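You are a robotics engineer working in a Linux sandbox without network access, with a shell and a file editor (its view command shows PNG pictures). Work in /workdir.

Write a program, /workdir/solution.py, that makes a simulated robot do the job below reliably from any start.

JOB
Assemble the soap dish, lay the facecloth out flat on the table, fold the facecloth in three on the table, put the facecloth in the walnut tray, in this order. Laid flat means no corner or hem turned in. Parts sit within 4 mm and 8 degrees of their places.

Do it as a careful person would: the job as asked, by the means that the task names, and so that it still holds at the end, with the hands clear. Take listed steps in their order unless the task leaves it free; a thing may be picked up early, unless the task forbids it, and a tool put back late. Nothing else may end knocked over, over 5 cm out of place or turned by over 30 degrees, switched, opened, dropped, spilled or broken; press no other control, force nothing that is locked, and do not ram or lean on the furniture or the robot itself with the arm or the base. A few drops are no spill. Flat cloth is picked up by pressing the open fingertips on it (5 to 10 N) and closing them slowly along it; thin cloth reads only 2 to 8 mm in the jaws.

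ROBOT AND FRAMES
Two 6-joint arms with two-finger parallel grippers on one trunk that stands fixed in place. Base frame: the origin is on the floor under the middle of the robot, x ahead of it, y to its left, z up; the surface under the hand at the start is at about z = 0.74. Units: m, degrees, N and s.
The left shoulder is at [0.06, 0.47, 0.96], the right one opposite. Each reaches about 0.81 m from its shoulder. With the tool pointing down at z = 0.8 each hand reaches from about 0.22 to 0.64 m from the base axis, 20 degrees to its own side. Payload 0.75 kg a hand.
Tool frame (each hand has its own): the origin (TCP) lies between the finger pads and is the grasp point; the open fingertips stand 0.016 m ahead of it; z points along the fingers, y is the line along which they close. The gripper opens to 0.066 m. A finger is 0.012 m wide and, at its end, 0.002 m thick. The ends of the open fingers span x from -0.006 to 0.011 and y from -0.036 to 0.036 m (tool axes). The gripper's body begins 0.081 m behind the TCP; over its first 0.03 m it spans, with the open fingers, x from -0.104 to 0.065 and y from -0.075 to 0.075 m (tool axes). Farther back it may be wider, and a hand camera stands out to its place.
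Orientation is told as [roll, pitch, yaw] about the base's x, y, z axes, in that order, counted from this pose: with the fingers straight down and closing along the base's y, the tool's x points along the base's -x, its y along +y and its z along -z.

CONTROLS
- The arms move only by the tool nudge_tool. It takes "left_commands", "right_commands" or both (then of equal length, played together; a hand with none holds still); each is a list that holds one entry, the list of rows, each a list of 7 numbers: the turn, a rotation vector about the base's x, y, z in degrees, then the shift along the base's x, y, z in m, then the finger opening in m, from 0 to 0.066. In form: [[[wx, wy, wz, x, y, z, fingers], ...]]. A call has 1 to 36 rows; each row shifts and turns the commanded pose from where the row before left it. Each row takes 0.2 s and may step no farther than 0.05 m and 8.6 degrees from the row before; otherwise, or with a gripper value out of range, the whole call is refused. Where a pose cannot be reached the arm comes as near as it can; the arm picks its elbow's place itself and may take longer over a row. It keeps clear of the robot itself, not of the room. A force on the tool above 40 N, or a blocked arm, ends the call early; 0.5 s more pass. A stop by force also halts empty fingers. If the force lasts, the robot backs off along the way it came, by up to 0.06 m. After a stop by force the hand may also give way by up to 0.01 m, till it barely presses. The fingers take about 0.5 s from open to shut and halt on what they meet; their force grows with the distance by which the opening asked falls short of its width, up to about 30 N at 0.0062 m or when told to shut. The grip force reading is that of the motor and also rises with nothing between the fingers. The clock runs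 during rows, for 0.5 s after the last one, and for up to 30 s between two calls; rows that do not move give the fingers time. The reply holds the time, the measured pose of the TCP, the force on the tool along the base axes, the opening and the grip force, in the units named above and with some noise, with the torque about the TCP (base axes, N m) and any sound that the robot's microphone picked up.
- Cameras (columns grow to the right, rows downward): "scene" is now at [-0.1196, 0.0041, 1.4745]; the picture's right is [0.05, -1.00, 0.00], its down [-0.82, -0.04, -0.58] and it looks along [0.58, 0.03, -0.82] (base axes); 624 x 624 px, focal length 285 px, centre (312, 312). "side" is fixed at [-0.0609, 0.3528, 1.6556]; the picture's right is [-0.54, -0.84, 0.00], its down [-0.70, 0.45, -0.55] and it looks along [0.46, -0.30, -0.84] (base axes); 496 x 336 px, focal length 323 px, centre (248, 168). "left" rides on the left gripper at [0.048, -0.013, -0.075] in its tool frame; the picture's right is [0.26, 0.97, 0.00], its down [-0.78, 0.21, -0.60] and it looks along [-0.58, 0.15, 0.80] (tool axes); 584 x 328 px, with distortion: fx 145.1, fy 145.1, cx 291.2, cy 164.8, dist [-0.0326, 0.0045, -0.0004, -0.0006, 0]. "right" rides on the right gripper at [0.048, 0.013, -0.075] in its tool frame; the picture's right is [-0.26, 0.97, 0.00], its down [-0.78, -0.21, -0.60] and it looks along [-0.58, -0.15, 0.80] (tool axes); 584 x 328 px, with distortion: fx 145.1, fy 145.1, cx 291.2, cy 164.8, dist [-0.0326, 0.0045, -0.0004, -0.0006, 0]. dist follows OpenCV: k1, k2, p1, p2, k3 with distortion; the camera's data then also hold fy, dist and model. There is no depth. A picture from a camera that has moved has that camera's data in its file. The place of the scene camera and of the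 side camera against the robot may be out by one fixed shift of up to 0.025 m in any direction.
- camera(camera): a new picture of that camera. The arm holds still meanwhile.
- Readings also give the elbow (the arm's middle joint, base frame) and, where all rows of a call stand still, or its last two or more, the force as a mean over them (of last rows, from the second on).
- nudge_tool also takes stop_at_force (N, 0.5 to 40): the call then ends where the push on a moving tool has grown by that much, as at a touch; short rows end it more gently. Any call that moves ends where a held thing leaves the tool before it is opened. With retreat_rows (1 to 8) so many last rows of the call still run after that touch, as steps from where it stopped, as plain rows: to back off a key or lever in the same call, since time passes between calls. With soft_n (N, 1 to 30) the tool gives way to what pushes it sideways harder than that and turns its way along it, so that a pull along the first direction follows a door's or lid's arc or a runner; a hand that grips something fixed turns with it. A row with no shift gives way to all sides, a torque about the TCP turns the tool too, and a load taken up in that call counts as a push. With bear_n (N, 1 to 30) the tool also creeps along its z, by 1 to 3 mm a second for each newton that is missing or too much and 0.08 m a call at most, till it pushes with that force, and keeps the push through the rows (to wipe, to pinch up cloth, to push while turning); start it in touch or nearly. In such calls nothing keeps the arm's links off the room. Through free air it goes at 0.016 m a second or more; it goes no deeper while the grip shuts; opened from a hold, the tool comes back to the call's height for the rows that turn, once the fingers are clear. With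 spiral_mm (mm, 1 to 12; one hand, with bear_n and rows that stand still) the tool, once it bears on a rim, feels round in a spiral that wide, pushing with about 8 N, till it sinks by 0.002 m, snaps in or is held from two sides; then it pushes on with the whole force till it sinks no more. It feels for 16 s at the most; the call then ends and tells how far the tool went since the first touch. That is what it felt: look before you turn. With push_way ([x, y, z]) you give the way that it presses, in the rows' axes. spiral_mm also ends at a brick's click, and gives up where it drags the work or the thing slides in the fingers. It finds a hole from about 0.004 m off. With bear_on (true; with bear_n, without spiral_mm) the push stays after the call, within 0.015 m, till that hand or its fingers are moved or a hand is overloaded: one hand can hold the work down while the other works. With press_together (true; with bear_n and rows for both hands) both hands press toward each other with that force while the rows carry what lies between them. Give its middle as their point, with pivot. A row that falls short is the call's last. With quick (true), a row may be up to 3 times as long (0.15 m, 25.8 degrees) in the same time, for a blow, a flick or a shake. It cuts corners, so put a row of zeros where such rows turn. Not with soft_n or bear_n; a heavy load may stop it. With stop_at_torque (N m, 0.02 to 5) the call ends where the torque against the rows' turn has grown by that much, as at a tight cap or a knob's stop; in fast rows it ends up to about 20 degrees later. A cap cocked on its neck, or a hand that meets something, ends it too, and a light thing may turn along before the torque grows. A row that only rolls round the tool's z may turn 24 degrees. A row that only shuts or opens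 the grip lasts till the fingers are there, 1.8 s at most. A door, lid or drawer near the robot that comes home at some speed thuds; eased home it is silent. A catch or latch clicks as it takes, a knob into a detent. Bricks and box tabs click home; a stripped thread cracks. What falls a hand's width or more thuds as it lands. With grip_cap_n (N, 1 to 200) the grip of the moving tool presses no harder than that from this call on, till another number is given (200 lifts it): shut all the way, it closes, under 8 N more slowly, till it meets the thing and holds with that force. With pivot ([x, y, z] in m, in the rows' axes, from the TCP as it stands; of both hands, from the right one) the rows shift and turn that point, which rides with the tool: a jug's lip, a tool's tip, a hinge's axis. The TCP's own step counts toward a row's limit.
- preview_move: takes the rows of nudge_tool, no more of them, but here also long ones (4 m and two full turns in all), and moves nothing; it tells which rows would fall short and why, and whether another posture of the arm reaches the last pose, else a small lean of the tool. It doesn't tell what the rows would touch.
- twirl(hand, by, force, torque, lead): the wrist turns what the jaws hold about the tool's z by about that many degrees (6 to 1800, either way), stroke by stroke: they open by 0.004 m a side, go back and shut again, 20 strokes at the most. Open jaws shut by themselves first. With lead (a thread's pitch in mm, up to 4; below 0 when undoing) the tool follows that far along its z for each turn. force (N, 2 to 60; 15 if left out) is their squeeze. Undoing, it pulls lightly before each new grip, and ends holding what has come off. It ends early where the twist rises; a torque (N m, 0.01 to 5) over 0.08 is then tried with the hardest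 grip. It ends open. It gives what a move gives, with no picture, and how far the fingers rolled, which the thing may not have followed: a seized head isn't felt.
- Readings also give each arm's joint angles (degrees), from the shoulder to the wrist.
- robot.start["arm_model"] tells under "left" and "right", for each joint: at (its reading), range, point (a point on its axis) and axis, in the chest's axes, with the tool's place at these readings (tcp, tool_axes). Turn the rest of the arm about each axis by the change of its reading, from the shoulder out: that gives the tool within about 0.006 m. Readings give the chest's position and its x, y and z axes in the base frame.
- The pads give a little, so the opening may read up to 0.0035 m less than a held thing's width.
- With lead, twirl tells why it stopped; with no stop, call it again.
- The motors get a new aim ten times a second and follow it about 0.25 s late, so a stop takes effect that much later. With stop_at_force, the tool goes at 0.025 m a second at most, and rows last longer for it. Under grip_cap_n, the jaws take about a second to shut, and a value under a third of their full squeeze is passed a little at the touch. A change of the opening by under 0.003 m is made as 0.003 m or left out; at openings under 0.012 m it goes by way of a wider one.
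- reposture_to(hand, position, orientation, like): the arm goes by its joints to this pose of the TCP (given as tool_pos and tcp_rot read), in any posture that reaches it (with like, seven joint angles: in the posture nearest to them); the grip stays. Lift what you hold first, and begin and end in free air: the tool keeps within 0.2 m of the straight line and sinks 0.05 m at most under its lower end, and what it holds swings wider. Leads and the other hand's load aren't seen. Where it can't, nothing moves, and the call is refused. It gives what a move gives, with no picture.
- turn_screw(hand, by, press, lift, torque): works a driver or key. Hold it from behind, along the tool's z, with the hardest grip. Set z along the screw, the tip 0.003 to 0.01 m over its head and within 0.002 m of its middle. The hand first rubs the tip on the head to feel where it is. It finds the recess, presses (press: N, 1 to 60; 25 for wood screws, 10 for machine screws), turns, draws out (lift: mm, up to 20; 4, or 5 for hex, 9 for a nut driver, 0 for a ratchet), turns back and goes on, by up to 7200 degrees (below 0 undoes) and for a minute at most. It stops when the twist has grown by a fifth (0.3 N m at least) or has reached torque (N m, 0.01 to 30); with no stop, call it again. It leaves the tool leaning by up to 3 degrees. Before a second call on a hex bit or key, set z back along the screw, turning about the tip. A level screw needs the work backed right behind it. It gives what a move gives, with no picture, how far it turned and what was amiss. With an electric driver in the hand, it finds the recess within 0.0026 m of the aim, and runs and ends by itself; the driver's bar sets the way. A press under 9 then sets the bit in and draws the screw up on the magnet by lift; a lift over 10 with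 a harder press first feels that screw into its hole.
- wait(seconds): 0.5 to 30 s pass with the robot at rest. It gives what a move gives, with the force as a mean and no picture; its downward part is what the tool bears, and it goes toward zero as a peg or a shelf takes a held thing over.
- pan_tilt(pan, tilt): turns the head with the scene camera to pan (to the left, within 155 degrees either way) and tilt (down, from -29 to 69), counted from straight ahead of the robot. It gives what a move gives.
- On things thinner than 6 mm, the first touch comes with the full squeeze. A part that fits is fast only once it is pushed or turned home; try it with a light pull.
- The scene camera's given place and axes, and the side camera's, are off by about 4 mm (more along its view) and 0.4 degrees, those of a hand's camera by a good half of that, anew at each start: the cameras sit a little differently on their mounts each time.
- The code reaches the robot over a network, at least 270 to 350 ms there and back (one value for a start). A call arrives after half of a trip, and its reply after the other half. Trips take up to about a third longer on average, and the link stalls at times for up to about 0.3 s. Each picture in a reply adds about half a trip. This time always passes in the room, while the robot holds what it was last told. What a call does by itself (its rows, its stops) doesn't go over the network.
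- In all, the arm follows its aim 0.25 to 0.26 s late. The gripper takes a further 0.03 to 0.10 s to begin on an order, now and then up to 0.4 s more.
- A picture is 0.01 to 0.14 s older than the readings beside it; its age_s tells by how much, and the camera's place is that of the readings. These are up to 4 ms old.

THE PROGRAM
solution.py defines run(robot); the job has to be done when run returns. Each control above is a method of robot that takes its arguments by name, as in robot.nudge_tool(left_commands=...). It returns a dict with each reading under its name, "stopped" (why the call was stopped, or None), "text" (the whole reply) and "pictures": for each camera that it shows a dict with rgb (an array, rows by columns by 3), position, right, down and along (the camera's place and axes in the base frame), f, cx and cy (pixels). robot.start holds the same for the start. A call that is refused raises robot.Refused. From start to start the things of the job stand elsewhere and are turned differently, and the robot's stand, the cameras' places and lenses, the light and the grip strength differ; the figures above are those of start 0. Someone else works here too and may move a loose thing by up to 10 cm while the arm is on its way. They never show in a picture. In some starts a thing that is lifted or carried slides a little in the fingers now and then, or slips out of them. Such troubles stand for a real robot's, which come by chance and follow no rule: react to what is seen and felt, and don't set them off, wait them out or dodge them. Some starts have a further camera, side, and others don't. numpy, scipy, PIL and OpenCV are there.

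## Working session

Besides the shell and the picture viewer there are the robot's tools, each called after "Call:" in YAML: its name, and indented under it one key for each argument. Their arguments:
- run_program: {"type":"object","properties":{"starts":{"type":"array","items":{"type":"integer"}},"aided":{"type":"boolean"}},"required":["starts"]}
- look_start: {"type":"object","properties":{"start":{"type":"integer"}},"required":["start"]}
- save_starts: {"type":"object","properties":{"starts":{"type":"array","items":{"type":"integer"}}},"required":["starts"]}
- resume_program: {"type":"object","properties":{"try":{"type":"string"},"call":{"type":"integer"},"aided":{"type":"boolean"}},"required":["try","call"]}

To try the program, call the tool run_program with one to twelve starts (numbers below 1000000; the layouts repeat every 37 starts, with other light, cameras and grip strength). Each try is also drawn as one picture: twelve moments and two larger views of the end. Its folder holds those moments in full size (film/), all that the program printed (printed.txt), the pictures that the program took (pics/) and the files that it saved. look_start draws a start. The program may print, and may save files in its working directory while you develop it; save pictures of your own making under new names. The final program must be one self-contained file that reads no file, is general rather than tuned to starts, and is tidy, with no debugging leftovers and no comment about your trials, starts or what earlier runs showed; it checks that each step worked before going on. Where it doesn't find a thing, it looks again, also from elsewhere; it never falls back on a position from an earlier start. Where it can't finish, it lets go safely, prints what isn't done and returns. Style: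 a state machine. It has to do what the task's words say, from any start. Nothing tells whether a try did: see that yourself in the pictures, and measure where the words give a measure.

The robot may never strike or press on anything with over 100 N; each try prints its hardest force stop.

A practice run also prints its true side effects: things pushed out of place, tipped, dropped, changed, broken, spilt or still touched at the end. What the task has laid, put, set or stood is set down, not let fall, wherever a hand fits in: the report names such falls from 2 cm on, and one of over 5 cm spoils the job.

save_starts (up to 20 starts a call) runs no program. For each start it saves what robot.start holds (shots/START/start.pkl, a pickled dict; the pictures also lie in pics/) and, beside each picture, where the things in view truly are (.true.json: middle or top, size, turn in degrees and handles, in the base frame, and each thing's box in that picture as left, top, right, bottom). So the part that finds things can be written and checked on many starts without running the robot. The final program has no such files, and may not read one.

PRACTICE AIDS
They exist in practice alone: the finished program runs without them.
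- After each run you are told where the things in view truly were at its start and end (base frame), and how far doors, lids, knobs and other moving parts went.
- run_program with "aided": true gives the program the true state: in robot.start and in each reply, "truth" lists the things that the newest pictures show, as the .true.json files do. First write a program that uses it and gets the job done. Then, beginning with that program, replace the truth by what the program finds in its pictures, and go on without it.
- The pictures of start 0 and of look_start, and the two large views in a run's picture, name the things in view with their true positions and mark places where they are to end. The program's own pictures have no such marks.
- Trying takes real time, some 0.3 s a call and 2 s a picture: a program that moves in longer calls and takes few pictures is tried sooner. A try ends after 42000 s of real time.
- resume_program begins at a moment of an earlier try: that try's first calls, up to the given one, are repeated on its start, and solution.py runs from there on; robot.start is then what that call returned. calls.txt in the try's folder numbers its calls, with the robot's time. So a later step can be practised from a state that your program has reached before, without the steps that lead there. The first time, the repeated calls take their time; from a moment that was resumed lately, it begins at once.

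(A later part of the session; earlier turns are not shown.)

```bash
cd /workdir && ls && ls dev && wc -l dev/[a-i]_*.py && cat dev/h_dish.py
```

```text
__pycache__
cal
dev
pics
runs
shots
solution.py
start0
view
__pycache__
a_motion.py
asm_cache.pkl
b_vision.py
baseline1.py.txt
c_eyes.py
cache.py
d_cloth.py
dbg.py
e_base.py
ed.py
exp.py
f_handle.py
g_spread.py
h_dish.py
i_job.py
join.py
last_joined.txt
lib0.py
poses.pkl
replay.py
rerun.py
sheet.py
summary.txt
t_409.py
t_600.py
t_600b.py
t_645.py
t_asm.py
t_blobs.py
t_cache.py
t_cal.py
t_col.py
t_con.py
t_end.py
t_ends.py
t_final.py
t_find.py
t_finger.py
t_finger2.py
t_first.py
t_fit.py
t_flat.py
t_flat2.py
t_flat3.py
t_flat4.py
t_flipreach.py
t_gain.py
t_gain2.py
t_gain3.py
t_glare.py
t_hang.py
t_heap.py
t_hem.py
t_jump.py
t_leaf.py
t_margin.py
t_mess.py
t_mess2.py
t_out.py
t_over.py
t_over2.py
t_over3.py
t_over4.py
t_over5.py
t_over6.py
t_place.py
t_plan.py
t_rack.py
t_re.py
t_reach.py
t_rec.py
t_rec2.py
t_round.py
t_search.py
t_seq.py
t_shape.py
t_soap.py
t_soapfit.py
t_soapq.py
t_soapvar.py
t_stay.py
t_swing.py
t_things.py
t_vote.py
t_vote2.py
t_vote3.py
t_vote4.py
t_white.py
t_x.py
util.py
v24.py.txt
v36.py.txt
v76
v76.py.txt
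x_dish.py
x_drop.py
x_force.py
x_full.py
x_over.py
x_res.py
x_tour.py
  245 dev/a_motion.py
  422 dev/b_vision.py
  138 dev/c_eyes.py
  138 dev/d_cloth.py
  104 dev/e_base.py
  181 dev/f_handle.py
  222 dev/g_spread.py
  323 dev/h_dish.py
  159 dev/i_job.py
 1932 total
from g_spread import *  # JOIN

# ---------------------------------------------------------------- the soap dish

FITTER = "left"
SEAT = {"dish": 0.0, "rack": 0.0055, "soap": 0.026}                 # each part's foot above the dish's foot
GRIP_DEPTHS = {"rack": (0.009, 0.007, 0.005), "soap": (0.015, 0.012, 0.009)}
TILT_DOUBT = {"dish": 0.2, "rack": 0.12, "soap": 0.25}              # how much better a tipped part has to fit
LOOK_HEIGHTS = (0.035, 0.02, 0.05)                                  # of the fingertips over a part, tried in turn
LYING_FLAT = (0.006, 0.006, 5.0, 0.001, 0.4, 0.4)
LYING_ANYHOW = (0.006, 0.006, 5.0, 0.005, 6.0, 6.0)
ROUND_THE_RACK = (0.0003, 0.0006, 0.6)
AS_GRIPPED = (0.004, 0.002, 2.0, 0.002, 0.1, 0.1)
SLID = [(0, 0, 0), (0, 0, 0, -0.005), (0, 0, 0, 0, 0, 10), (0, 0, 0, 0, 0, -10), (0.008, 0, 0), (-0.008, 0, 0)]
NEARBY = [(0, 0, 0), (0.005, 0, 0), (-0.005, 0, 0), (0, 0.005, 0), (0, -0.005, 0)]
A_SLAT_AWAY = [(0, 0, 0), (0, Slats.PITCH, 0), (0, -Slats.PITCH, 0), (0.014, 0, 0), (-0.014, 0, 0)]
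SWING_WAY, STEEPEST = -142, 70      # the heading in which the arm can lean farthest; how the rack comes down there
TIPPED = [(0, 0, 0), (0, 0.003, 0, 0.006, 13, 0), (0, -0.003, 0, 0.006, -13, 0),
          (0, 0, 0, 0.006, 0, 7), (0, 0, 0, 0.006, 0, -7)]


def match(view, guess, spread, spans=(8, 6, 4, 2)):
    """Fits a part to a hand's picture: (how well its visible outline is met, Thing)."""
    share, thing, _ = refine(view, guess, spread, spans)
    return min(share / max(view.in_sight(thing), 0.25), 1.0), thing


def best_match(view, likely, spread, unlikely, doubt):
    """The best fit from likely guesses, or from unlikely ones, which may lie anyhow, if it is better by `doubt`."""
    loose = [match(view, guess, LYING_ANYHOW) for guess in unlikely]
    fits = [match(view, guess, spread) for guess in likely] + [(quality - doubt, part) for quality, part in loose]
    return max(fits, key=lambda found: found[0])


def bars_on_top(view, rack):
    """Whether the rack's cross bars show as plain bands, not striped by slats that lie over them."""
    lines = np.stack(np.broadcast_arrays([[-Slats.BAR], [Slats.BAR]], np.linspace(-0.024, 0.024, 25), 0.0), -1)
    pixels = view.pixels(rack.foot + lines @ rack.axes.T)
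    clear = view.sample(view.clear, pixels) > 0.99
    steps = np.abs(np.diff(view.sample(view.shades, pixels)[..., 0])) * clear[:, 1:] * clear[:, :-1]
    return clear.mean(1).max() > 0.8 and steps.sum(1).max() < 1.4


class DishWork(Handler):
    """Finds the parts of the soap dish from close above and sets one on the other."""

    def covering(self, name):
        """The later parts that lie on this one."""
        later = PARTS[PARTS.index(name) + 1:]
        return [self.things[n] for n in later if self.things[name].distance(self.things[n].foot) < 0.01]

    def pile(self, name):
        return [self.things[name]] + self.covering(name)

    def level_under(self, part):
        """The height at which a part would lie flat where it is."""
        dish = self.things["dish"]
        if part.name != "dish" and dish.distance(part.foot) < -0.015:
            return dish.foot[2] + SEAT[part.name]
        return TRAY_FLOOR if self.things["grey tray"].distance(part.foot) < 0 else TABLE

    def rack_is_in(self):
        """Whether the rack lies level at the height that it has only between the walls of the dish."""
        dish, rack = self.things["dish"], self.things["rack"]
        too_high = rack.foot[2] - dish.foot[2] - SEAT["rack"]
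        return dish.distance(rack.foot) < -0.015 and rack.tilt < 2.5 and abs(too_high) < 0.0045

    def dish_round_rack(self, view):
        """The dish, slid along the rack that sits in it to where both ends of its rim show as white bands."""
        rack, size = self.things["rack"].level(self.things["dish"].foot[2]), SHAPES["dish"].size
        shifts = np.linspace(-0.009, 0.009, 37)
        bands = 0.0
        for end in (size[0] / 2 - 0.002) * np.array([1, -1]):
            rim = np.stack(np.broadcast_arrays(end + shifts[:, None], np.linspace(-0.02, 0.02, 21), size[2]), -1)
            blue = np.log(12 + view.sample(view.rgb, view.pixels(rack.foot + rim @ rack.axes.T))[..., 2].mean(1))
            bands = bands + np.maximum(blue[6:-6] - np.maximum(blue[:-12], blue[12:]), 0)
        self.dev_bands = bands  # DEV
        return Thing("dish", rack.foot + shifts[6 + np.argmax(bands)] * rack.axes[:, 0], rack.axes)

    def recognise(self, view, name):
        """The part as a hand's picture shows it, or None."""
        known = self.things[name]
        bare = view.without(*self.covering(name))
        doubt = 0.3 if name == "rack" and self.covering(name) else TILT_DOUBT[name]
        if name == "dish" and self.rack_is_in():
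            quality, part = match(bare, self.dish_round_rack(view), ROUND_THE_RACK, (2, 2))
            print("      dish round rack %s yaw %.1f quality %.2f" % ((part.foot * 1000).round(1), part.yaw, quality))  # DEV
            if quality > 0.3:
                return part.level(known.foot[2])
        quality, part = match(bare, known.level(self.level_under(known)), LYING_FLAT)
        if quality < 0.9:
            guesses = [known, search(bare, name, known.foot[2], known.foot, 0.12)[1]]
            guesses += [Thing(name, upper.foot, upper.axes) for upper in self.covering(name)[:1]]
            guesses = [guess.level(self.level_under(guess)) for guess in guesses]
            quality, part = best_match(bare, [guess.moved(by) for guess in guesses for by in NEARBY], LYING_FLAT,
                                       [guess.moved(by) for guess in guesses for by in TIPPED], doubt)
        if quality < 0.8:
            guesses = [part.shifted(by) for by in A_SLAT_AWAY]
            quality, part = best_match(bare, [guess.level(self.level_under(guess)) for guess in guesses], LYING_FLAT,
                                       guesses, doubt)
        if name == "rack" and quality < 0.9 and not self.covering(name):
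            guesses = [guess.level(self.level_under(guess)).turned_over() for guess in (known, part)]
            back = best_match(view, [guess.shifted(by) for guess in guesses for by in A_SLAT_AWAY], LYING_FLAT,
                              [guess.moved(by) for guess in guesses for by in TIPPED], doubt)
            print("      on its back %.2f against %.2f" % (back[0], quality), bars_on_top(view, back[1]))  # DEV
            if back[0] > 0.55 and bars_on_top(view, back[1]):
                quality, part = back
        print("      %s %s yaw %.1f tilt %.1f quality %.2f" % (name, (part.foot * 1000).round(1), part.yaw, part.tilt, quality))  # DEV
        return part if quality > 0.55 else None

    def examine(self, name, clearance):
        """Looks from close above at a part and at what lies on it; whether all of that was recognised."""
        for _ in range(3):
            known, pile = self.things[name], self.pile(name)
            height = max(max(part.top[2] for part in pile) + clearance, TABLE + 0.065)
            self.travel({FITTER: tips_at(FITTER, at(known.foot, height), known.yaw)}, jaw=OPEN, settle=True)
            view = self.eyes.look(FITTER)
            for part in pile[::-1]:
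                found = self.recognise(view, part.name)
                if found is None:
                    return False
                self.things[part.name] = found
            if np.linalg.norm(found.foot - known.foot) < 0.015 and abs(wrap(found.yaw - known.yaw, 180)) < 12:
                return True
        return False

    def look_for(self, pile, camera):
        """Looks from afar for parts that lay on each other; those below are taken to be under the top one."""
        self.travel({FITTER: ASIDE[FITTER] if camera == "scene" else viewpoint(FITTER, pile[0].foot, 0.28, 0, 12)})
        view = self.eyes.look(camera)
        self.track(view, "grey tray")
        for count in range(len(pile), 0, -1):
            top = pile[count - 1]
            found = find(view, top.name, top.foot, 0.2, self.level_under(top), sure=count < len(pile))
            print("      looked for", top.name, camera, found and found.foot)  # DEV
            if found:
                for part in pile[:count]:
                    self.things[part.name] = Thing(part.name, at(found.foot, part.foot[2]), found.axes)

    def locate(self, name):
        """Examines a part, and looks for it from farther off if it isn't where it was; whether it was found."""
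        pile = self.pile(name)
        for clearance, camera in zip(LOOK_HEIGHTS, (FITTER, "scene")):
            if self.examine(name, clearance):
                return True
            self.look_for(pile, camera)
        return self.examine(name, LOOK_HEIGHTS[-1])

    def seat(self, name):
        """Where a part belongs."""
        dish, rack = self.things["dish"], self.things["rack"]
        middle = dish.foot if name == "rack" else between(dish.foot, rack.foot, 0.5)
        return Thing(name, at(middle, dish.foot[2] + SEAT[name]), rot_z(dish.yaw))

    def seated(self, name, within):
        """Whether a part sits in its place, so near to the middle of each part under it."""
        part, seat = self.things[name], self.seat(name)
        if name == "rack":
            return self.rack_is_in() and np.linalg.norm((part.foot - seat.foot)[:2]) < within
        off = max(np.linalg.norm((part.foot - self.things[under].foot)[:2]) for under in ("rack", "dish"))
        return off < within and part.tilt < 3 and abs(wrap(part.yaw - seat.yaw, 180)) < 5

    @staticmethod
    def grips_across(part, along, lean=0):
        """Poses with the fingers across a part at a place along it, the deepest first, leant toward its middle."""
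        tool = part.axes @ pointing(wrap(heading(part.axes[:, 0]) - part.yaw), lean, 180 * (along > 0))
        if not reachable(FITTER, part.top, tool):
            tool = reaching(FITTER, part.top, part.yaw)
        return [(part.top + part.axes @ [along, 0, -depth] - tool @ PAD, tool) for depth in GRIP_DEPTHS[part.name]]

    def grip_pose(self, name):
        """The first grip that the neighbours leave room for: near a part's middle, or on a cross bar that lies on top.

        Failing that it is the shallowest, and over the dish no deeper than its rim, which would jam in the fingers."""
        part, dish = self.things[name], self.things["dish"]
        ways = [(0,), (0.008,), (-0.008,), (0.016,), (-0.016,)]
        if part.on_its_back:
            part = part.turned_over()
            far = np.copysign(Slats.BAR, part.axes[0, 0])
            ways = [(far, 40), (far, 30), (-far,), (far,)]
        poses = [pose for how in ways for pose in self.grips_across(part, *how)]
        position, tool = poses[-1 if self.things[name].on_its_back else 2]
        if dish.distance(part.foot) < -0.015:
            position = position + max(dish.top[2] - 0.002 - (position + tool @ PAD)[2], 0) * UP
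        return next((pose for pose in poses if self.fits(*pose, OPEN, {name, "grey tray"}, 0.001)), (position, tool))

    def take(self, name):
        """Grips a part that has just been examined, after a closer look; whether it is in the fingers."""
        for _ in range(3):
            position, tool = self.grip_pose(name)
            self.arms.go({FITTER: (position - 0.016 * tool[:, 2], tool)}, step=0.012, settle=True)
            found = self.recognise(self.eyes.look(FITTER), name)
            off = np.linalg.norm(found.foot - self.things[name].foot) if found else np.inf
            if off > 0.012:
                return False
            self.things[name] = found
            if off < 0.005:
                break
        self.arms.go({FITTER: self.grip_pose(name)}, step=0.008, ease=2, settle=True)
        print("      off", ((self.arms.position(FITTER) - self.grip_pose(name)[0]) * 1000).round(1))  # DEV
        self.arms.jaws([FITTER], 0.0, 2)
        self.in_hand = found.within(*self.arms.pose(FITTER))
        return self.grips(name)

    def grips(self, name):
        return abs(self.arms.width(FITTER) + 0.002 - SHAPES[name].size[1]) < 0.005

    def bring(self, goal, step=0.01, ease=3):
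        """Moves the part in the hand to a pose and sees how it is held; the picture, or None if the part is lost."""
        held = self.in_hand
        tool = goal.axes @ rot_z(wrap(heading(held.axes[:, 0]) + 180 - held.yaw)) @ held.axes.T
        if not reachable(FITTER, goal.foot - tool @ held.foot, tool):
            tool = reaching(FITTER, goal.foot - tool @ held.foot, yaw_of(tool))
        position = goal.foot - tool @ held.foot
        self.arms.go({FITTER: (position, tool)}, step=step, twist=3.0, ease=ease, settle=True, free=ease == 1)
        pose = self.arms.pose(FITTER)
        part = self.things[held.name] = held.out_of(*pose)
        if not self.grips(held.name):
            print("      lost:", self.arms.reply["stopped"], self.arms.width(FITTER))  # DEV
            self.things[held.name] = part.level(self.level_under(part))
            return None
        view = self.eyes.look(FITTER)
        quality, part = best_match(view, [part], AS_GRIPPED, [part.moved(by) for by in SLID], 0.08)
        print("      off", ((part.foot - goal.foot) * 1000).round(1), "held", (part.within(*pose).foot * 1000).round(1), "tilt %.1f q %.2f" % (part.tilt, quality))  # DEV
        if quality > 0.55:
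            self.things[held.name], self.in_hand = part, part.within(*pose)
        return view

    def way_in(self, name):
        """The poses by which a part comes down into its seat.

        The rack goes in with one side low, slides till that side meets the wall of the dish, and is then levelled."""
        seat = self.seat(name)
        rim = self.things["dish"].top[2] - seat.foot[2]
        tips = self.tips(FITTER)[2] - self.things[name].foot[2]
        stages = {"rack": [(0.004, rim + 0.016, 10), (0.004, rim + 0.009, 10), (0.004, rim, 10),
                           (-0.002, rim - 0.001, 10), (-0.002, max(rim + 0.002 - tips, 0.0), 0)],
                  "soap": [(0, up, 0) for up in (0.015, 0.009, 0.004, 0.0)]}[name]
        return [Thing(name, [0, aside, up], turn([roll, 0, 0])).out_of(seat.foot, seat.axes)
                for aside, up, roll in stages]

    def dish_stays(self, view, name):
        """Whether the dish is still under the part in the hand, as far as a picture can tell."""
        view = view.without(*{self.things[name], *self.covering("dish")})
        dish = self.things["dish"]
        share, found, _ = refine(view, dish, LYING_FLAT)
        print("      dish again", ((found.foot - dish.foot) * 1000).round(1), "%.2f of %.2f" % (share, view.in_sight(dish)))  # DEV
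        met = share > 0.65 * view.in_sight(dish) and np.linalg.norm(found.foot - dish.foot) < 0.0035
        return met or view.in_sight(dish) < 0.1

    def lower(self, name):
        """Brings the part in the hand down into its seat, anew if it ends beside it; False if the dish has gone."""
        for attempt in range(3):
            for stage, goal in enumerate(self.way_in(name)):
                view = self.bring(goal) if stage else self.bring(goal, 0.015, 1)
                if view is None:
                    return True
                if stage == 1 and not self.dish_stays(view, name):
                    return False
            off = (self.things[name].foot - goal.foot) @ goal.axes
            if np.linalg.norm(off[:2] * [1, name == "soap"]) < 0.0017 + 0.0004 * attempt:
                break
        return True

    def move_over(self, goal, height):
        """Lifts the part in the hand to a height and lowers it from there to a pose."""
        lifted = [Thing(part.name, at(part.foot, height), part.axes) for part in (self.things[goal.name], goal)]
        return all(self.bring(stop, 0.012, 1) for stop in lifted + [goal.moved([0, 0, 0, 0.002])])

    def release(self):
        self.arms.jaws([FITTER], OPEN, 3)
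        position, tool = self.arms.pose(FITTER)
        self.arms.go({FITTER: (position + 0.035 * UP, tool)}, step=0.012)

    def put(self, name):
        """Takes a part that has just been examined and sets it in its seat, or back if the dish has been moved."""
        gone = False
        if self.take(name):
            origin, height = self.things[name], self.way_in(name)[0].foot[2]
            gone = self.bring(Thing(name, at(origin.foot, height), origin.axes), 0.012, 1) and not self.lower(name)
            if gone:
                self.move_over(origin, height)
        self.release()
        if gone:
            self.look_for(self.pile("dish"), FITTER)

    def take_off_soap(self):
        """Lays the soap, just examined, on the end of the grey tray that is farther from the dish."""
        if self.take("soap"):
            soap, tray = self.things["soap"], self.things["grey tray"]
            spot = max((tray.foot + y * tray.axes[:, 1] for y in (0.1, -0.1)), key=self.things["dish"].distance)
            self.move_over(Thing("soap", at(spot, TRAY_FLOOR), rot_z(soap.yaw)), soap.foot[2] + 0.02)
        self.release()

    def swing_over(self, spot, lean):
        """Swings the rack past upright, stands it on its low end, and lays it down as it swivels in the fingers.

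        Returns whether it got as far as that."""
        arc = []
        for share in np.linspace(1, 0.05, 6):
            tool = pointing(SWING_WAY, 15 + share * (180 - STEEPEST - lean - 15), SWING_WAY)
            run, rise = (2 * Slats.BAR + 0.007) * way(share * STEEPEST)
            grip = spot + at((Slats.BAR - run) * way(SWING_WAY), 0.005 + rise)
            arc.append((grip - tool @ (PAD - 0.004 * UP), tool))
        swing = [tips_at(FITTER, self.tips(FITTER) + 0.12 * UP, self.things["rack"].yaw),
                 tips_at(FITTER, spot + 0.14 * UP, SWING_WAY), (arc[0][0] + 0.04 * UP, arc[0][1])]
        if not self.arms.follow({FITTER: swing}, step=0.012, twist=5.0, settle=True) or not self.grips("rack"):
            return False
        self.arms.follow({FITTER: arc}, step=0.006, twist=3.0, free=False)
        self.things["rack"] = Thing("rack", spot, rot_z(SWING_WAY + 180))
        return True

    def turn_rack_over(self):
        """Turns the rack from its back onto its feet, or first lays it where the fingers have room to lean."""
        if self.take("rack"):
            tray, others = self.things["grey tray"], (self.things["dish"], self.things["soap"])
            spot = max((at(tray.foot + y * tray.axes[:, 1], TRAY_FLOOR) for y in np.linspace(-0.08, 0.08, 17)),
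                       key=lambda place: min(other.distance(place) for other in others))
            lean = self.in_hand.tilt
            print("      lean %.1f" % lean, spot)  # DEV
            if not (lean > 25 and self.swing_over(spot, lean)) and self.grips("rack"):
                self.move_over(Thing("rack", spot, rot_z(tray.yaw)).turned_over(), self.things["rack"].foot[2] + 0.03)
        self.release()
```

```bash
cd /workdir && cat dev/x_over.py | tail -120; ls runs | tail -20; cat runs/080_start1/log.txt | head -120
```

```text
import sys; sys.path.insert(0,'/workdir/dev')
from exp import *
SPY=False
def truth(d,tag):
    note('  ',tag,*['%s %s y%s t%s |'%(n,d.truth[NAMES[n]]['centre'],d.truth[NAMES[n]].get('yaw'),d.truth[NAMES[n]].get('tilt')) for n in PARTS if NAMES[n] in d.truth])
class T(DevJob):
    spoil=plain=False; acts=''
    def grip_pose(s,name):
        if s.spoil:
            part=s.things[name]; return s.grips_across(part,np.copysign(Slats.BAR,part.axes[0,0]),40)[0]
        if s.plain:
            part=s.things[name].turned_over(); return s.grips_across(part,np.copysign(Slats.BAR,part.axes[0,0]))[0]
        return super().grip_pose(name)
    def swing_over(s,spot,lean):
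        s.acts+=' SWING%d'%lean; d=s.arms.robot; follow=s.arms.follow
        def spy(paths,**k):
            path=paths.get('left',[])
            if len(path)==6:
                for p in path:
                    follow({'left':[p]},**k); d.pic('left','arc',True); d.show('arc',('left',)); r=d.truth[NAMES['rack']]; note('      arc',r['centre'],r.get('tilt'),d.r['left_force'],d.r['left_grip_width'],d.r['stopped'])
                return True
            r=follow(paths,**k)
            if len(path)==3: d.pic('left','swung',True); d.pic('scene','swung',True); d.show('swung',('left',)); truth(d,'swung')
            return r
        if SPY: s.arms.follow=spy
        r=super().swing_over(spot,lean); s.arms.follow=follow
        return r
    def turn_rack_over(s):
        s.acts+=' TURN'; d=s.arms.robot; super().turn_rack_over(); d.pic('left','after',True); truth(d,'after')
    def put(s,n):
        if n=='soap': raise GiveUp('rack is in')
        return super().put(n)
# (relative to, dx, dy, dyaw, height)
CASE={2:('dish',0,0,0,0.008),3:('dish',0,0.008,3,0.02),4:('dish',0,-0.13,20,0.0),5:('soap',0,-0.056,0,0.002),6:('dish',0.0,0.075,-8,0.02),8:('rack',0,0,80,0.002),
      11:('dish',0.01,0.03,25,0.02),18:('soap',0,-0.035,5,0.026),27:('rack',0,0,-25,0.002),34:('dish',0.004,0,0,0.02),36:('rack',0.09,0,10,0.01),0:('rack',0,0,0,0.002),1:('rack',0,0.015,8,0.002)}
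def mess(s,d):
    ref,dx,dy,dyaw,h=CASE[start_no()]
    s.locate('rack'); s.plain=True
    if s.take('rack'):
        base=s.things[ref]; goal=Thing('rack',at(base.foot+[dx,dy,0],TRAY_FLOOR+h),rot_z(s.things['dish'].yaw+dyaw)).turned_over()
        s.move_over(goal,0.81)
    s.plain=False; s.release(); d.pic('left','mess',True); truth(d,'mess %s'%(CASE[start_no()],))
    s.things['rack']=s.things['rack'].level(s.level_under(s.things['rack']))
@quiet
def run(robot):
    d,s=begin(robot,T)
    d.extra=lambda:dict(mounts=s.eyes.mounts,given=s.eyes.given_mounts,offsets=s.arms.offsets,things=dict(s.things),friction=s.arms.friction)
    s.MOST_VISITS=dict(s.MOST_VISITS,assemble=7,explore=0)
    s.travel(ASIDE); s.locate('dish'); s.locate('rack'); s.spoil=True; s.turn_rack_over(); s.spoil=False; mess(s,d); note('spoilt at call',d.calls)
    try: s.run('assemble')
    except GiveUp as e: truth(d,str(e))
076_start645
076_start646
076_start647
077_start645
078_start0
078_start1
079_start0
079_start1
080_start1
080_start11
080_start18
080_start2
080_start27
080_start3
080_start34
080_start36
080_start4
080_start5
080_start6
080_start8
      dish [266.9 164.4 745.9] yaw 0.5 tilt 0.0 quality 1.00
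      rack [267.  264.8 746.2] yaw 0.6 tilt 0.0 quality 0.91
      rack [266.2 264.3 746.2] yaw 0.2 tilt 0.0 quality 0.99
      off [1.3 0.6 1.4]
      lean 40.1 [0.266 0.262 0.746]
   after dish [0.271, 0.165, 0.755] y0.0 t0 | rack [0.273, 0.264, 0.756] y37.0 t180 | soap [0.269, 0.356, 0.758] y2.0 t0 |
      on its back 0.96 against 0.66 True
      rack [265.9 262.7 766.9] yaw 37.1 tilt 0.1 quality 0.96
      on its back 0.96 against 0.67 True
      rack [265.8 263.1 766.8] yaw 37.4 tilt 0.1 quality 0.96
      on its back 0.89 against 0.65 True
      rack [265.6 263.1 766.8] yaw 37.4 tilt 0.1 quality 0.89
      off [-14.5 -17.4  38.4]
   mess ('rack', 0, 0.015, 8, 0.002) dish [0.271, 0.165, 0.755] y0.0 t0 | rack [0.273, 0.264, 0.756] y37.0 t180 | soap [0.269, 0.356, 0.758] y2.0 t0 |
spoilt at call 43
== assemble pic 8 call 43 t 81.9
      dish [260.  157.6 741.8] yaw -0.6 tilt 4.0 quality 0.80
      on its back 0.99 against 0.77 True
      rack [265.1 262.8 767.6] yaw 37.1 tilt 0.1 quality 0.99
      on its back 0.99 against 0.77 True
      rack [265.1 262.8 767.9] yaw 36.9 tilt 0.1 quality 0.99
      on its back 0.99 against 0.77 True
      rack [265.  262.5 767.8] yaw 37.0 tilt 0.1 quality 0.99
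      off [-22.5 -30.3  68.6]
   after dish [0.271, 0.165, 0.755] y0.0 t0 | rack [0.273, 0.264, 0.756] y37.0 t180 | soap [0.269, 0.356, 0.758] y2.0 t0 |
assemble p8 c73  TURN
== assemble pic 13 call 73 t 121.3
      dish [262.1 162.6 745.6] yaw 0.6 tilt 0.0 quality 1.00
      on its back 0.87 against 0.81 True
      rack [264.8 261.8 771.6] yaw 37.7 tilt 2.7 quality 0.87
      on its back 0.87 against 0.81 True
      rack [264.9 261.5 771.5] yaw 37.6 tilt 1.7 quality 0.87
      off [-26.8 -38.  103.3]
   after dish [0.271, 0.165, 0.755] y0.0 t0 | rack [0.273, 0.264, 0.756] y37.0 t180 | soap [0.269, 0.356, 0.758] y2.0 t0 |
assemble p13 c96  TURN
== assemble pic 17 call 96 t 150.7
      dish [261.9 163.4 746.2] yaw 0.6 tilt 0.0 quality 1.00
      on its back 0.82 against 0.80 True
      rack [264.  260.5 773.6] yaw 37.3 tilt 1.5 quality 0.82
      on its back 0.84 against 0.81 True
      rack [264.8 259.6 773. ] yaw 37.3 tilt 3.9 quality 0.84
      off [-41.5 -50.9 132. ]
   after dish [0.271, 0.165, 0.755] y0.0 t0 | rack [0.273, 0.264, 0.756] y37.0 t180 | soap [0.269, 0.356, 0.758] y2.0 t0 |
assemble p17 c119  TURN
== assemble pic 21 call 119 t 181.1
      dish [261.5 163.8 746.1] yaw 0.5 tilt 0.0 quality 0.98
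      on its back 0.73 against 0.88 True
      rack [265.5 264.8 766.4] yaw 36.5 tilt 0.0 quality 0.73
      on its back 0.79 against 0.88 True
      rack [265.5 264.9 766.6] yaw 36.6 tilt 0.0 quality 0.79
      off [-40.6 -58.7 163.7]
   after dish [0.271, 0.165, 0.755] y0.0 t0 | rack [0.273, 0.264, 0.756] y37.0 t180 | soap [0.269, 0.356, 0.758] y2.0 t0 |
assemble p21 c142  TURN
== assemble pic 25 call 142 t 210.5
      dish [261.2 163.7 746.2] yaw 0.4 tilt 0.0 quality 1.00
      on its back 0.76 against 0.88 True
      rack [264.7 264.4 766.3] yaw 36.8 tilt 0.0 quality 0.76
      on its back 0.83 against 0.88 True
      rack [265.  264.7 766.2] yaw 36.9 tilt 0.0 quality 0.83
      off [-45.8 -63.5 196.7]
   after dish [0.271, 0.165, 0.755] y0.0 t0 | rack [0.273, 0.264, 0.756] y37.0 t180 | soap [0.269, 0.356, 0.758] y2.0 t0 |
assemble p25 c165  TURN
== assemble pic 29 call 165 t 240.1
      dish [260.5 163.9 746.2] yaw 0.4 tilt 0.0 quality 1.00
      on its back 0.80 against 0.88 True
      rack [263.2 259.5 775.2] yaw 35.5 tilt 7.1 quality 0.80
      on its back 0.82 against 0.88 True
      rack [263.  260.1 775.4] yaw 36.5 tilt 3.1 quality 0.82
      off [-59.  -70.  225.8]
   after dish [0.271, 0.165, 0.755] y0.0 t0 | rack [0.273, 0.264, 0.756] y37.0 t180 | soap [0.269, 0.356, 0.758] y2.0 t0 |
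assemble p29 c188  TURN
== assemble pic 33 call 188 t 270.4
      dish [259.9 164.2 746.2] yaw 0.4 tilt 0.0 quality 1.00
      on its back 0.92 against 0.88 True
      rack [263.8 265.  766.3] yaw 36.9 tilt 0.0 quality 0.92
      on its back 0.92 against 0.88 True
      rack [263.3 264.7 766.3] yaw 36.8 tilt 0.0 quality 0.92
      off [-61.8 -73.1 249.8]
   after dish [0.271, 0.165, 0.755] y0.0 t0 | rack [0.273, 0.264, 0.756] y37.0 t180 | soap [0.269, 0.356, 0.758] y2.0 t0 |
assemble p33 c211  TURN
   assemble dish [0.271, 0.165, 0.755] y0.0 t0 | rack [0.273, 0.264, 0.756] y37.0 t180 | soap [0.269, 0.356, 0.758] y2.0 t0 |
```

```bash
cd /workdir && cat dev/a_motion.py; cat dev/e_base.py
```

```text
import contextlib
import copy
import functools
import itertools

import cv2
import numpy as np
from scipy import ndimage, spatial
from scipy.spatial.transform import Rotation

HANDS = ("left", "right")
SIGN = {"left": 1, "right": -1}
UP = np.array([0.0, 0.0, 1.0])

# ---------------------------------------------------------------- the arms

SHOULDER = {"left": np.array([0.06, 0.47, 0.96]), "right": np.array([0.06, -0.47, 0.96])}
UPPER_ARM, UPPER_ARM_BEND, FOREARM, TOOL_LENGTH = 0.30585, 11.227, 0.3, 0.1997
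FINGERTIP = 0.016
OPEN = 0.066
JOINT_GIVE = np.array([0.40, 0.47, 0.24, 2.5, 1.15, 2.5])                # degrees per N m
FRICTION_RISING = np.array([-0.25, -1.45, -1.4, -0.05, -0.25, -0.04])   # N m, refined on the way
FRICTION_FALLING = np.array([0.2, 2.6, 1.85, 0.05, 0.25, 0.02])


LOG = []  # DEV


def unit(v):
    v = np.asarray(v, float)
    return v / max(np.linalg.norm(v), 1e-12)


def heading(v):
    return float(np.degrees(np.arctan2(v[1], v[0])))


def way(degrees):
    return np.array([np.cos(np.radians(degrees)), np.sin(np.radians(degrees))])


def wrap(degrees, period=360.0):
    return (degrees + period / 2) % period - period / 2


def at(xy, z):
    return np.array([xy[0], xy[1], z], float)


def turn(vector):
    return Rotation.from_rotvec(vector, degrees=True).as_matrix()


def turn_between(start, end):
    return Rotation.from_matrix(end @ start.T).as_rotvec(degrees=True)


def rot_z(degrees):
    c, s = way(degrees)
    return np.array([[c, -s, 0], [s, c, 0], [0, 0, 1.0]])


def rot_y(degrees):
    c, s = way(degrees)
    return np.array([[c, 0, s], [0, 1.0, 0], [-s, 0, c]])


def pointing(yaw, lean=0.0, toward=0.0):
    """Tool axes with the fingers down, turned by yaw, their tips then leant toward a heading."""
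    c, s = way(toward)
    return turn(lean * np.array([s, -c, 0.0])) @ rot_z(yaw) @ np.diag([-1.0, 1.0, -1.0])


def forward(hand, q):
    """TCP place, tool axes, and each joint's axis and a point on it."""
    waist = rot_z(q[0])
    elbow = SHOULDER[hand] + UPPER_ARM * (waist @ rot_y(q[1] + UPPER_ARM_BEND))[:, 2]
    forearm = waist @ rot_y(q[1] + q[2])
    wrist = elbow + FOREARM * forearm[:, 2]
    rolled = forearm @ rot_z(q[3])
    tool = rolled @ rot_y(q[4]) @ rot_z(q[5])
    axes = np.array([UP, waist[:, 1], waist[:, 1], forearm[:, 2], rolled[:, 1], tool[:, 2]])
    points = np.array([SHOULDER[hand], SHOULDER[hand], elbow, wrist, wrist, wrist])
    return wrist + TOOL_LENGTH * tool[:, 2], tool, axes, points


def inverse(hand, position, tool):
    w = position - TOOL_LENGTH * tool[:, 2] - SHOULDER[hand]
    d = np.linalg.norm(w)
    slope = np.degrees(np.arctan2(np.hypot(w[0], w[1]), w[2]))
    above = np.degrees(np.arccos(np.clip((UPPER_ARM**2 + d * d - FOREARM**2) / (2 * UPPER_ARM * d), -1, 1)))
    below = np.degrees(np.arccos(np.clip((FOREARM**2 + d * d - UPPER_ARM**2) / (2 * FOREARM * d), -1, 1)))
    shoulder = slope - above - UPPER_ARM_BEND
    m = (rot_z(heading(w)) @ rot_y(slope + below)).T @ tool
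    return np.array([heading(w), shoulder, slope + below - shoulder, heading(m[:2, 2]),
                     np.degrees(np.arccos(np.clip(m[2, 2], -1, 1))), heading([-m[2, 0], m[2, 1]])])


def lean_of(tool):
    return float(np.degrees(np.arccos(np.clip(-tool[2, 2], -1, 1))))


def reachable(hand, position, tool):
    """Whether the joints keep clear of their limits; the shoulder comes nearer to its own once the tool leans far."""
    q = inverse(hand, position, tool)
    shoulder = np.interp(lean_of(tool), (28, 42), (60, 67))
    return -60 < q[1] < shoulder and 42 < q[2] < 160 and abs(q[3]) < 120 and 15 < q[4] < 116 and abs(q[5]) < 165


def reaching(hand, position, yaw, lean=0):
    """The most upright tool axes with this yaw that the arm can hold at a place."""
    outward = heading(position - SHOULDER[hand])
    for degrees in range(lean, 85):
        tool = pointing(yaw, degrees, outward)
        if reachable(hand, position, tool):
            return tool
    return pointing(yaw, 60, outward)


class Arms:
    """Moves both hands along paths, leading each joint by what its friction holds back."""

    def __init__(self, robot):
        self.robot = robot
        self.reply = robot.start
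        self.offsets = {h: np.zeros(6) for h in HANDS}
        self.jaw = {h: 0.0 if self.reply[h + "_gripper_force"] > 8 else min(self.width(h), OPEN) for h in HANDS}
        self.friction = {h: {1: FRICTION_RISING.copy(), -1: FRICTION_FALLING.copy()} for h in HANDS}

    def joints(self, hand):
        """The joint angles as the motors read them."""
        turned = Rotation.from_euler("xyz", self.reply[hand + "_tcp_rot"], degrees=True).as_matrix()
        return inverse(hand, np.array(self.reply[hand + "_tool_pos"], float), turned @ pointing(0))

    def pose(self, hand):
        return forward(hand, self.joints(hand) + self.offsets[hand])[:2]

    def position(self, hand):
        return self.pose(hand)[0]

    def tool(self, hand):
        return self.pose(hand)[1]

    def width(self, hand):
        return float(self.reply[hand + "_grip_width"])

    def torques(self, hand):
        _, _, axes, points = forward(hand, self.joints(hand))
        arm = np.cross(axes[:3], points[3] - points[:3]) @ np.array(self.reply[hand + "_force"], float)
        return np.r_[arm, axes[3:] @ np.array(self.reply[hand + "_wrist_torque"], float)]

    def send(self, rows, **options):
        count = max(len(r) for r in rows.values())
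        rows = {h: [[float(x) for x in row] for row in r] + [[0.0] * 6 + [float(r[-1][6])]] * (count - len(r))
                for h, r in rows.items()}
        for first in range(0, count, 36):
            part = {h: r[first:first + 36] for h, r in rows.items()}
            self.reply = self.robot.nudge_tool(**{h + "_commands": [r] for h, r in part.items()}, **options)
            self.jaw.update({h: r[-1][6] for h, r in part.items()})
            if self.reply["stopped"] or "out of reach" in self.reply["text"]:
                return False
        return True

    def wait(self, seconds):
        self.reply = self.robot.wait(seconds=seconds)

    def unflip(self, hand, position, tool):
        """Takes an arm whose wrist is straight or bent the wrong way to a pose, in its usual posture."""
        if self.reply[hand + "_joint angles"][5] < 8:
            mirror = -SIGN[hand]
            like = np.insert(inverse(hand, position, tool) * [mirror, 1, 1, mirror, 1, mirror], 2, 0)
            turned = Rotation.from_matrix(tool @ pointing(0).T).as_euler("xyz", degrees=True)
            with contextlib.suppress(self.robot.Refused):
                self.reply = self.robot.reposture_to(hand=hand, position=position.tolist(),
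                                                     orientation=turned.tolist(), like=like.tolist())

    def follow(self, paths, step=0.025, twist=6.0, jaw=None, settle=False, free=True, ease=1, **options):
        """paths: for each hand the same number of (position, tool axes), passed together."""
        poses = {h: [self.pose(h)] for h in paths}
        for goals in zip(*paths.values()):
            legs = {h: (poses[h][-1], p - poses[h][-1][0], turn_between(poses[h][-1][1], tool))
                    for h, (p, tool) in zip(paths, goals)}
            count = int(np.ceil(max(max(np.linalg.norm(shift) / step, np.linalg.norm(spin) / twist, 1e-6)
                                    for _, shift, spin in legs.values())))
            for h, ((p, tool), shift, spin) in legs.items():
                poses[h] += [(p + shift * k / count, turn(spin * k / count) @ tool) for k in range(1, count + 1)]
        rows, runs = {}, {}
        for h in paths:
            rows[h], runs[h] = self.lead(h, poses[h])
        rows = self.within_limits(rows, ease)
        rows = {h: [list(s) + [self.jaw[h] if jaw is None else jaw] for s in r] for h, r in rows.items()}
        before = {h: (self.joints(h), self.torques(h)) for h in paths}  # DEV
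        done = self.send(rows, **options)
        if settle:
            self.wait(0.5)
        for h in paths:  # DEV
            LOG.append(dict(hand=h, q0=before[h][0], t0=before[h][1], q1=self.joints(h), t1=self.torques(h), goal=inverse(h, *poses[h][-1]) - self.offsets[h], run=runs[h], settle=settle, rise=self.friction[h][1].copy(), fall=self.friction[h][-1].copy(), width=self.width(h)))  # DEV
        if done and free:
            for h in paths:
                torques = self.torques(h)
                for j in np.flatnonzero(np.abs(runs[h]) > (0.8 if settle else 3.0)):
                    known = self.friction[h][int(np.sign(runs[h][j]))]
                    known[j] += (0.8 if settle else 0.3) * np.clip(torques[j] - known[j], -0.6, 0.6)
        return done

    def lead(self, hand, poses):
        """Steps of the commanded pose that make the real one pass these poses; each joint's last run."""
        lag = -JOINT_GIVE * self.torques(hand)
        rising, falling = (-JOINT_GIVE * self.friction[hand][s] for s in (1, -1))
        q = inverse(hand, *poses[0]) - self.offsets[hand]
        position, tool = forward(hand, q + lag)[:2]
        steps, run = [], np.zeros(6)
        for pose in poses[1:]:
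            change = wrap(inverse(hand, *pose) - self.offsets[hand] - q)
            q = q + change
            run = np.where(run * change > 0, run + change, change)
            lag = np.clip(lag, falling, rising)
            lag = lag + (np.where(change > 0, rising, falling) - lag) * np.minimum(np.abs(change) / 0.25, 1.0)
            new_position, new_tool = forward(hand, q + lag)[:2]
            steps.append(np.r_[turn_between(tool, new_tool), new_position - position])
            position, tool = new_position, new_tool
        return steps, run

    @staticmethod
    def within_limits(rows, ease):
        cut = {h: [] for h in rows}
        for steps in zip(*rows.values()):
            count = int(max(max(np.linalg.norm(s[:3]) / 8.4, np.linalg.norm(s[3:]) / 0.048) for s in steps)) + ease
            for h, s in zip(rows, steps):
                cut[h] += [s / count] * count
        return cut

    def go(self, goals, within=None, tries=3, **options):
        """Moves each hand to a (position, tool axes); with `within`, corrects till it is that near."""
        done = self.follow({h: [g] for h, g in goals.items()}, **options)
        for _ in range(tries if within and done else 0):
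            off = {h: [g] for h, g in goals.items() if np.linalg.norm(self.position(h) - g[0]) > within}
            if not off:
                break
            self.follow(off)
        return done

    def jaws(self, hands, opening, rows=1, **options):
        return self.send({h: [[0.0] * 6 + [w] for w in np.linspace(self.jaw[h], opening, rows + 1)[1:]]
                          for h in hands}, **options)
from d_cloth import *  # JOIN

# ---------------------------------------------------------------- finding the things on the table


class GiveUp(Exception):
    """The job can't be taken further."""


class Station:
    """The arms, the cameras and what is known of the things on the table."""

    def __init__(self, robot):
        self.arms = Arms(robot)
        self.eyes = Eyes(self.arms)
        self.things = {}
        self.leaflet = np.zeros((0, 2))
        self.hands_first = False

    def travel(self, goals, **options):
        """A move through free air, taken up again more slowly if it was stopped."""
        for step in (0.03, 0.02, 0.012):
            for hand in goals:
                self.arms.unflip(hand, *ASIDE[hand])
            if self.arms.go(goals, step=step, **options):
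                return True
        return False

    def find_things(self, view):
        """Adds the things that a picture shows and that aren't known yet."""
        for name in ("soap", "dish", "rack") + TRAYS:
            near = [t.foot for t in self.things.values() if "walnut tray" not in (name, t.name)]
            if name not in self.things:
                thing = find(view, name, *((near[0], 0.28) if near else ((MIDDLE, 0.0), 0.65)))
                if thing:
                    self.things[name] = thing

    def look_round(self):
        """Finds things with the scene camera and the hands' cameras, the later ones looking for what is missing."""
        self.travel(ASIDE, jaw=OPEN)
        scene = self.eyes.look("scene")
        if not self.hands_first:
            self.find_things(scene)
        for hand, target in (("left", (0.28, 0.24)), ("right", (0.36, -0.36)), ("left", (0.3, 0.05))):
            if len(self.things) < len(PARTS + TRAYS):
                self.travel({**ASIDE, hand: viewpoint(hand, at(target, TABLE), 0.3, 0, 15)})
                self.find_things(self.eyes.look(hand))
        if self.hands_first:
            self.find_things(scene)
        return scene

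    def track(self, view, name):
        """Follows a tray that has been moved, and what is in it; whether it has."""
        known = self.things[name]
        share, found, _ = refine(view, search_tray(view, name, known.foot, 0.25)[1], (0.01, 0.01, 4.0), (8, 6, 4, 2))
        shift = max(np.linalg.norm(found.foot - known.foot), 0.003 * abs(wrap(found.yaw - known.yaw, 180)))
        if shift < 0.008 or share < max(refine(view, known, (0.002, 0.002, 0.5), (3, 2))[0] + 0.1, 0.33):
            return False
        print("   moved:", name, known.foot, found.foot)  # DEV
        found = found.moved([0, 0, 180 * (found.axes[:, 0] @ known.axes[:, 0] < 0)])
        for other, thing in self.things.items():
            if other == name or known.distance(thing.foot) < 0:
                self.things[other] = thing.within(known.foot, known.axes).out_of(found.foot, found.axes)
        return True

    def tour(self):
        """Pictures of both trays from each hand, for the calibration."""
        grey, walnut = (self.things[name].foot for name in TRAYS)
        views = []
        for poses in ({"left": (grey, 0.28, -5, 12), "right": (walnut, 0.36, 0, 22)},
                      {"left": (grey, 0.22, -35, 15, 90), "right": (walnut, 0.30, -65, 10, -60)},
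                      {"left": (walnut, 0.48, 0, 35, -90)}, {"right": (grey, 0.36, 0, 30, 90)}):
            self.travel({**ASIDE, **{hand: viewpoint(hand, *pose) for hand, pose in poses.items()}})
            views += [self.eyes.look(hand) for hand in poses]
        return views

    def moved_since(self, scene):
        """Whether any thing has been moved since this picture of the scene camera."""
        self.travel(ASIDE)
        later = self.eyes.look("scene")
        for name, thing in self.things.items():
            before, after = (find(view, name, thing.foot, 0.12) for view in (scene, later))
            if before and (after is None or np.linalg.norm(before.foot - after.foot) > 0.008):
                print("   moved:", name)  # DEV
                return True
        return False

    def survey(self):
        """Finds all rigid things and calibrates the arms and cameras on them; whether that worked.

        Where a thing is missing or no hand's camera confirms it, the next survey begins with the other cameras."""
        self.things = {}
        scene = self.look_round()
        if len(self.things) == len(PARTS + TRAYS):
            views = self.tour()
            if self.moved_since(scene):
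                return False
            self.things, met = self.eyes.calibrate([scene] + views, self.things)
            print("   met", {k: round(v, 1) for k, v in met.items()})  # DEV
            confirmed = self.hands_first or all(met[name] for name in self.things)
            if confirmed and min(met[camera] for camera in MOUNT_SPREAD) > 1.5:
                return True
        self.hands_first = not self.hands_first
        return False
```

```bash
cd /workdir && ls runs/080_start1 runs/080_start1/pics | head -60; sed -n 1,100p runs/080_start1/calls.txt | cut -c1-260
```

```text
runs/080_start1:
calls.txt
film
film.png
log.txt
p000_left_.pkl
p001_left_.pkl
p002_left_.pkl
p003_left_after.pkl
p004_left_.pkl
p005_left_.pkl
p006_left_.pkl
p007_left_mess.pkl
p008_left_assemble.pkl
p009_left_assemble.pkl
p010_left_assemble.pkl
p011_left_assemble.pkl
p012_left_after.pkl
p013_left_assemble.pkl
p014_left_assemble.pkl
p015_left_assemble.pkl
p016_left_after.pkl
p017_left_assemble.pkl
p018_left_assemble.pkl
p019_left_assemble.pkl
p020_left_after.pkl
p021_left_assemble.pkl
p022_left_assemble.pkl
p023_left_assemble.pkl
p024_left_after.pkl
p025_left_assemble.pkl
p026_left_assemble.pkl
p027_left_assemble.pkl
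p028_left_after.pkl
p029_left_assemble.pkl
p030_left_assemble.pkl
p031_left_assemble.pkl
p032_left_after.pkl
p033_left_assemble.pkl
p034_left_assemble.pkl
p035_left_assemble.pkl
p036_left_after.pkl
pics
printed.txt
solution.py

runs/080_start1/pics:
000_left.json
000_left.png
000_right.json
000_right.png
000_scene.json
000_scene.png
000_side.json
000_side.png
006_left.json
006_left.png
009_left.json
009_left.png
013_left.json
1 5.2 s nudge_tool
2 10.1 s nudge_tool
3 11.5 s wait
4 11.9 s camera
5 13.9 s nudge_tool
6 15.3 s wait
7 15.8 s camera
8 18.2 s nudge_tool
9 19.6 s wait
10 20.1 s camera
11 22.0 s nudge_tool
12 23.4 s wait
13 25.4 s nudge_tool
14 33.5 s nudge_tool
15 38.0 s nudge_tool
16 39.5 s wait
17 46.0 s nudge_tool
18 47.6 s nudge_tool
19 49.1 s nudge_tool
20 49.5 s camera
21 52.6 s nudge_tool
22 54.0 s wait
23 55.2 s nudge_tool
24 56.6 s wait
25 57.8 s nudge_tool
26 59.2 s wait
27 59.6 s camera
28 61.9 s nudge_tool
29 63.5 s wait
30 64.5 s nudge_tool
31 66.0 s wait
32 67.1 s nudge_tool
33 68.5 s wait
34 69.0 s camera
35 71.2 s nudge_tool
36 72.7 s wait
37 73.0 s camera
38 75.3 s nudge_tool
39 76.7 s wait
40 78.4 s nudge_tool
41 80.4 s nudge_tool
42 81.9 s nudge_tool
43 82.3 s camera
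44 83.5 s nudge_tool
45 85.0 s wait
46 86.2 s nudge_tool
47 87.6 s wait
48 88.8 s nudge_tool
49 90.2 s wait
50 90.5 s camera
51 92.3 s nudge_tool
52 93.7 s wait
53 94.9 s nudge_tool
54 96.3 s wait
55 97.4 s nudge_tool
56 98.8 s wait
57 99.2 s camera
58 101.4 s nudge_tool
59 102.9 s wait
60 104.1 s nudge_tool
61 105.4 s wait
62 106.6 s nudge_tool
63 108.0 s wait
64 108.4 s camera
65 110.5 s nudge_tool
66 112.0 s wait
67 112.4 s camera
68 114.5 s nudge_tool
69 115.9 s wait
70 117.6 s nudge_tool
71 119.8 s nudge_tool
72 121.3 s nudge_tool
73 121.7 s camera
74 122.9 s nudge_tool
75 124.4 s wait
76 125.5 s nudge_tool
77 126.9 s wait
78 128.0 s nudge_tool
79 129.4 s wait
80 129.9 s camera
81 131.2 s nudge_tool
82 132.6 s wait
83 133.7 s nudge_tool
84 135.1 s wait
85 136.2 s nudge_tool
86 137.5 s wait
87 138.0 s camera
88 140.2 s nudge_tool
89 141.6 s wait
90 142.0 s camera
91 144.0 s nudge_tool
92 145.4 s wait
93 147.1 s nudge_tool
94 149.3 s nudge_tool
95 150.7 s nudge_tool
96 151.1 s camera
97 152.4 s nudge_tool
98 153.8 s wait
99 154.9 s nudge_tool
100 156.4 s wait
```

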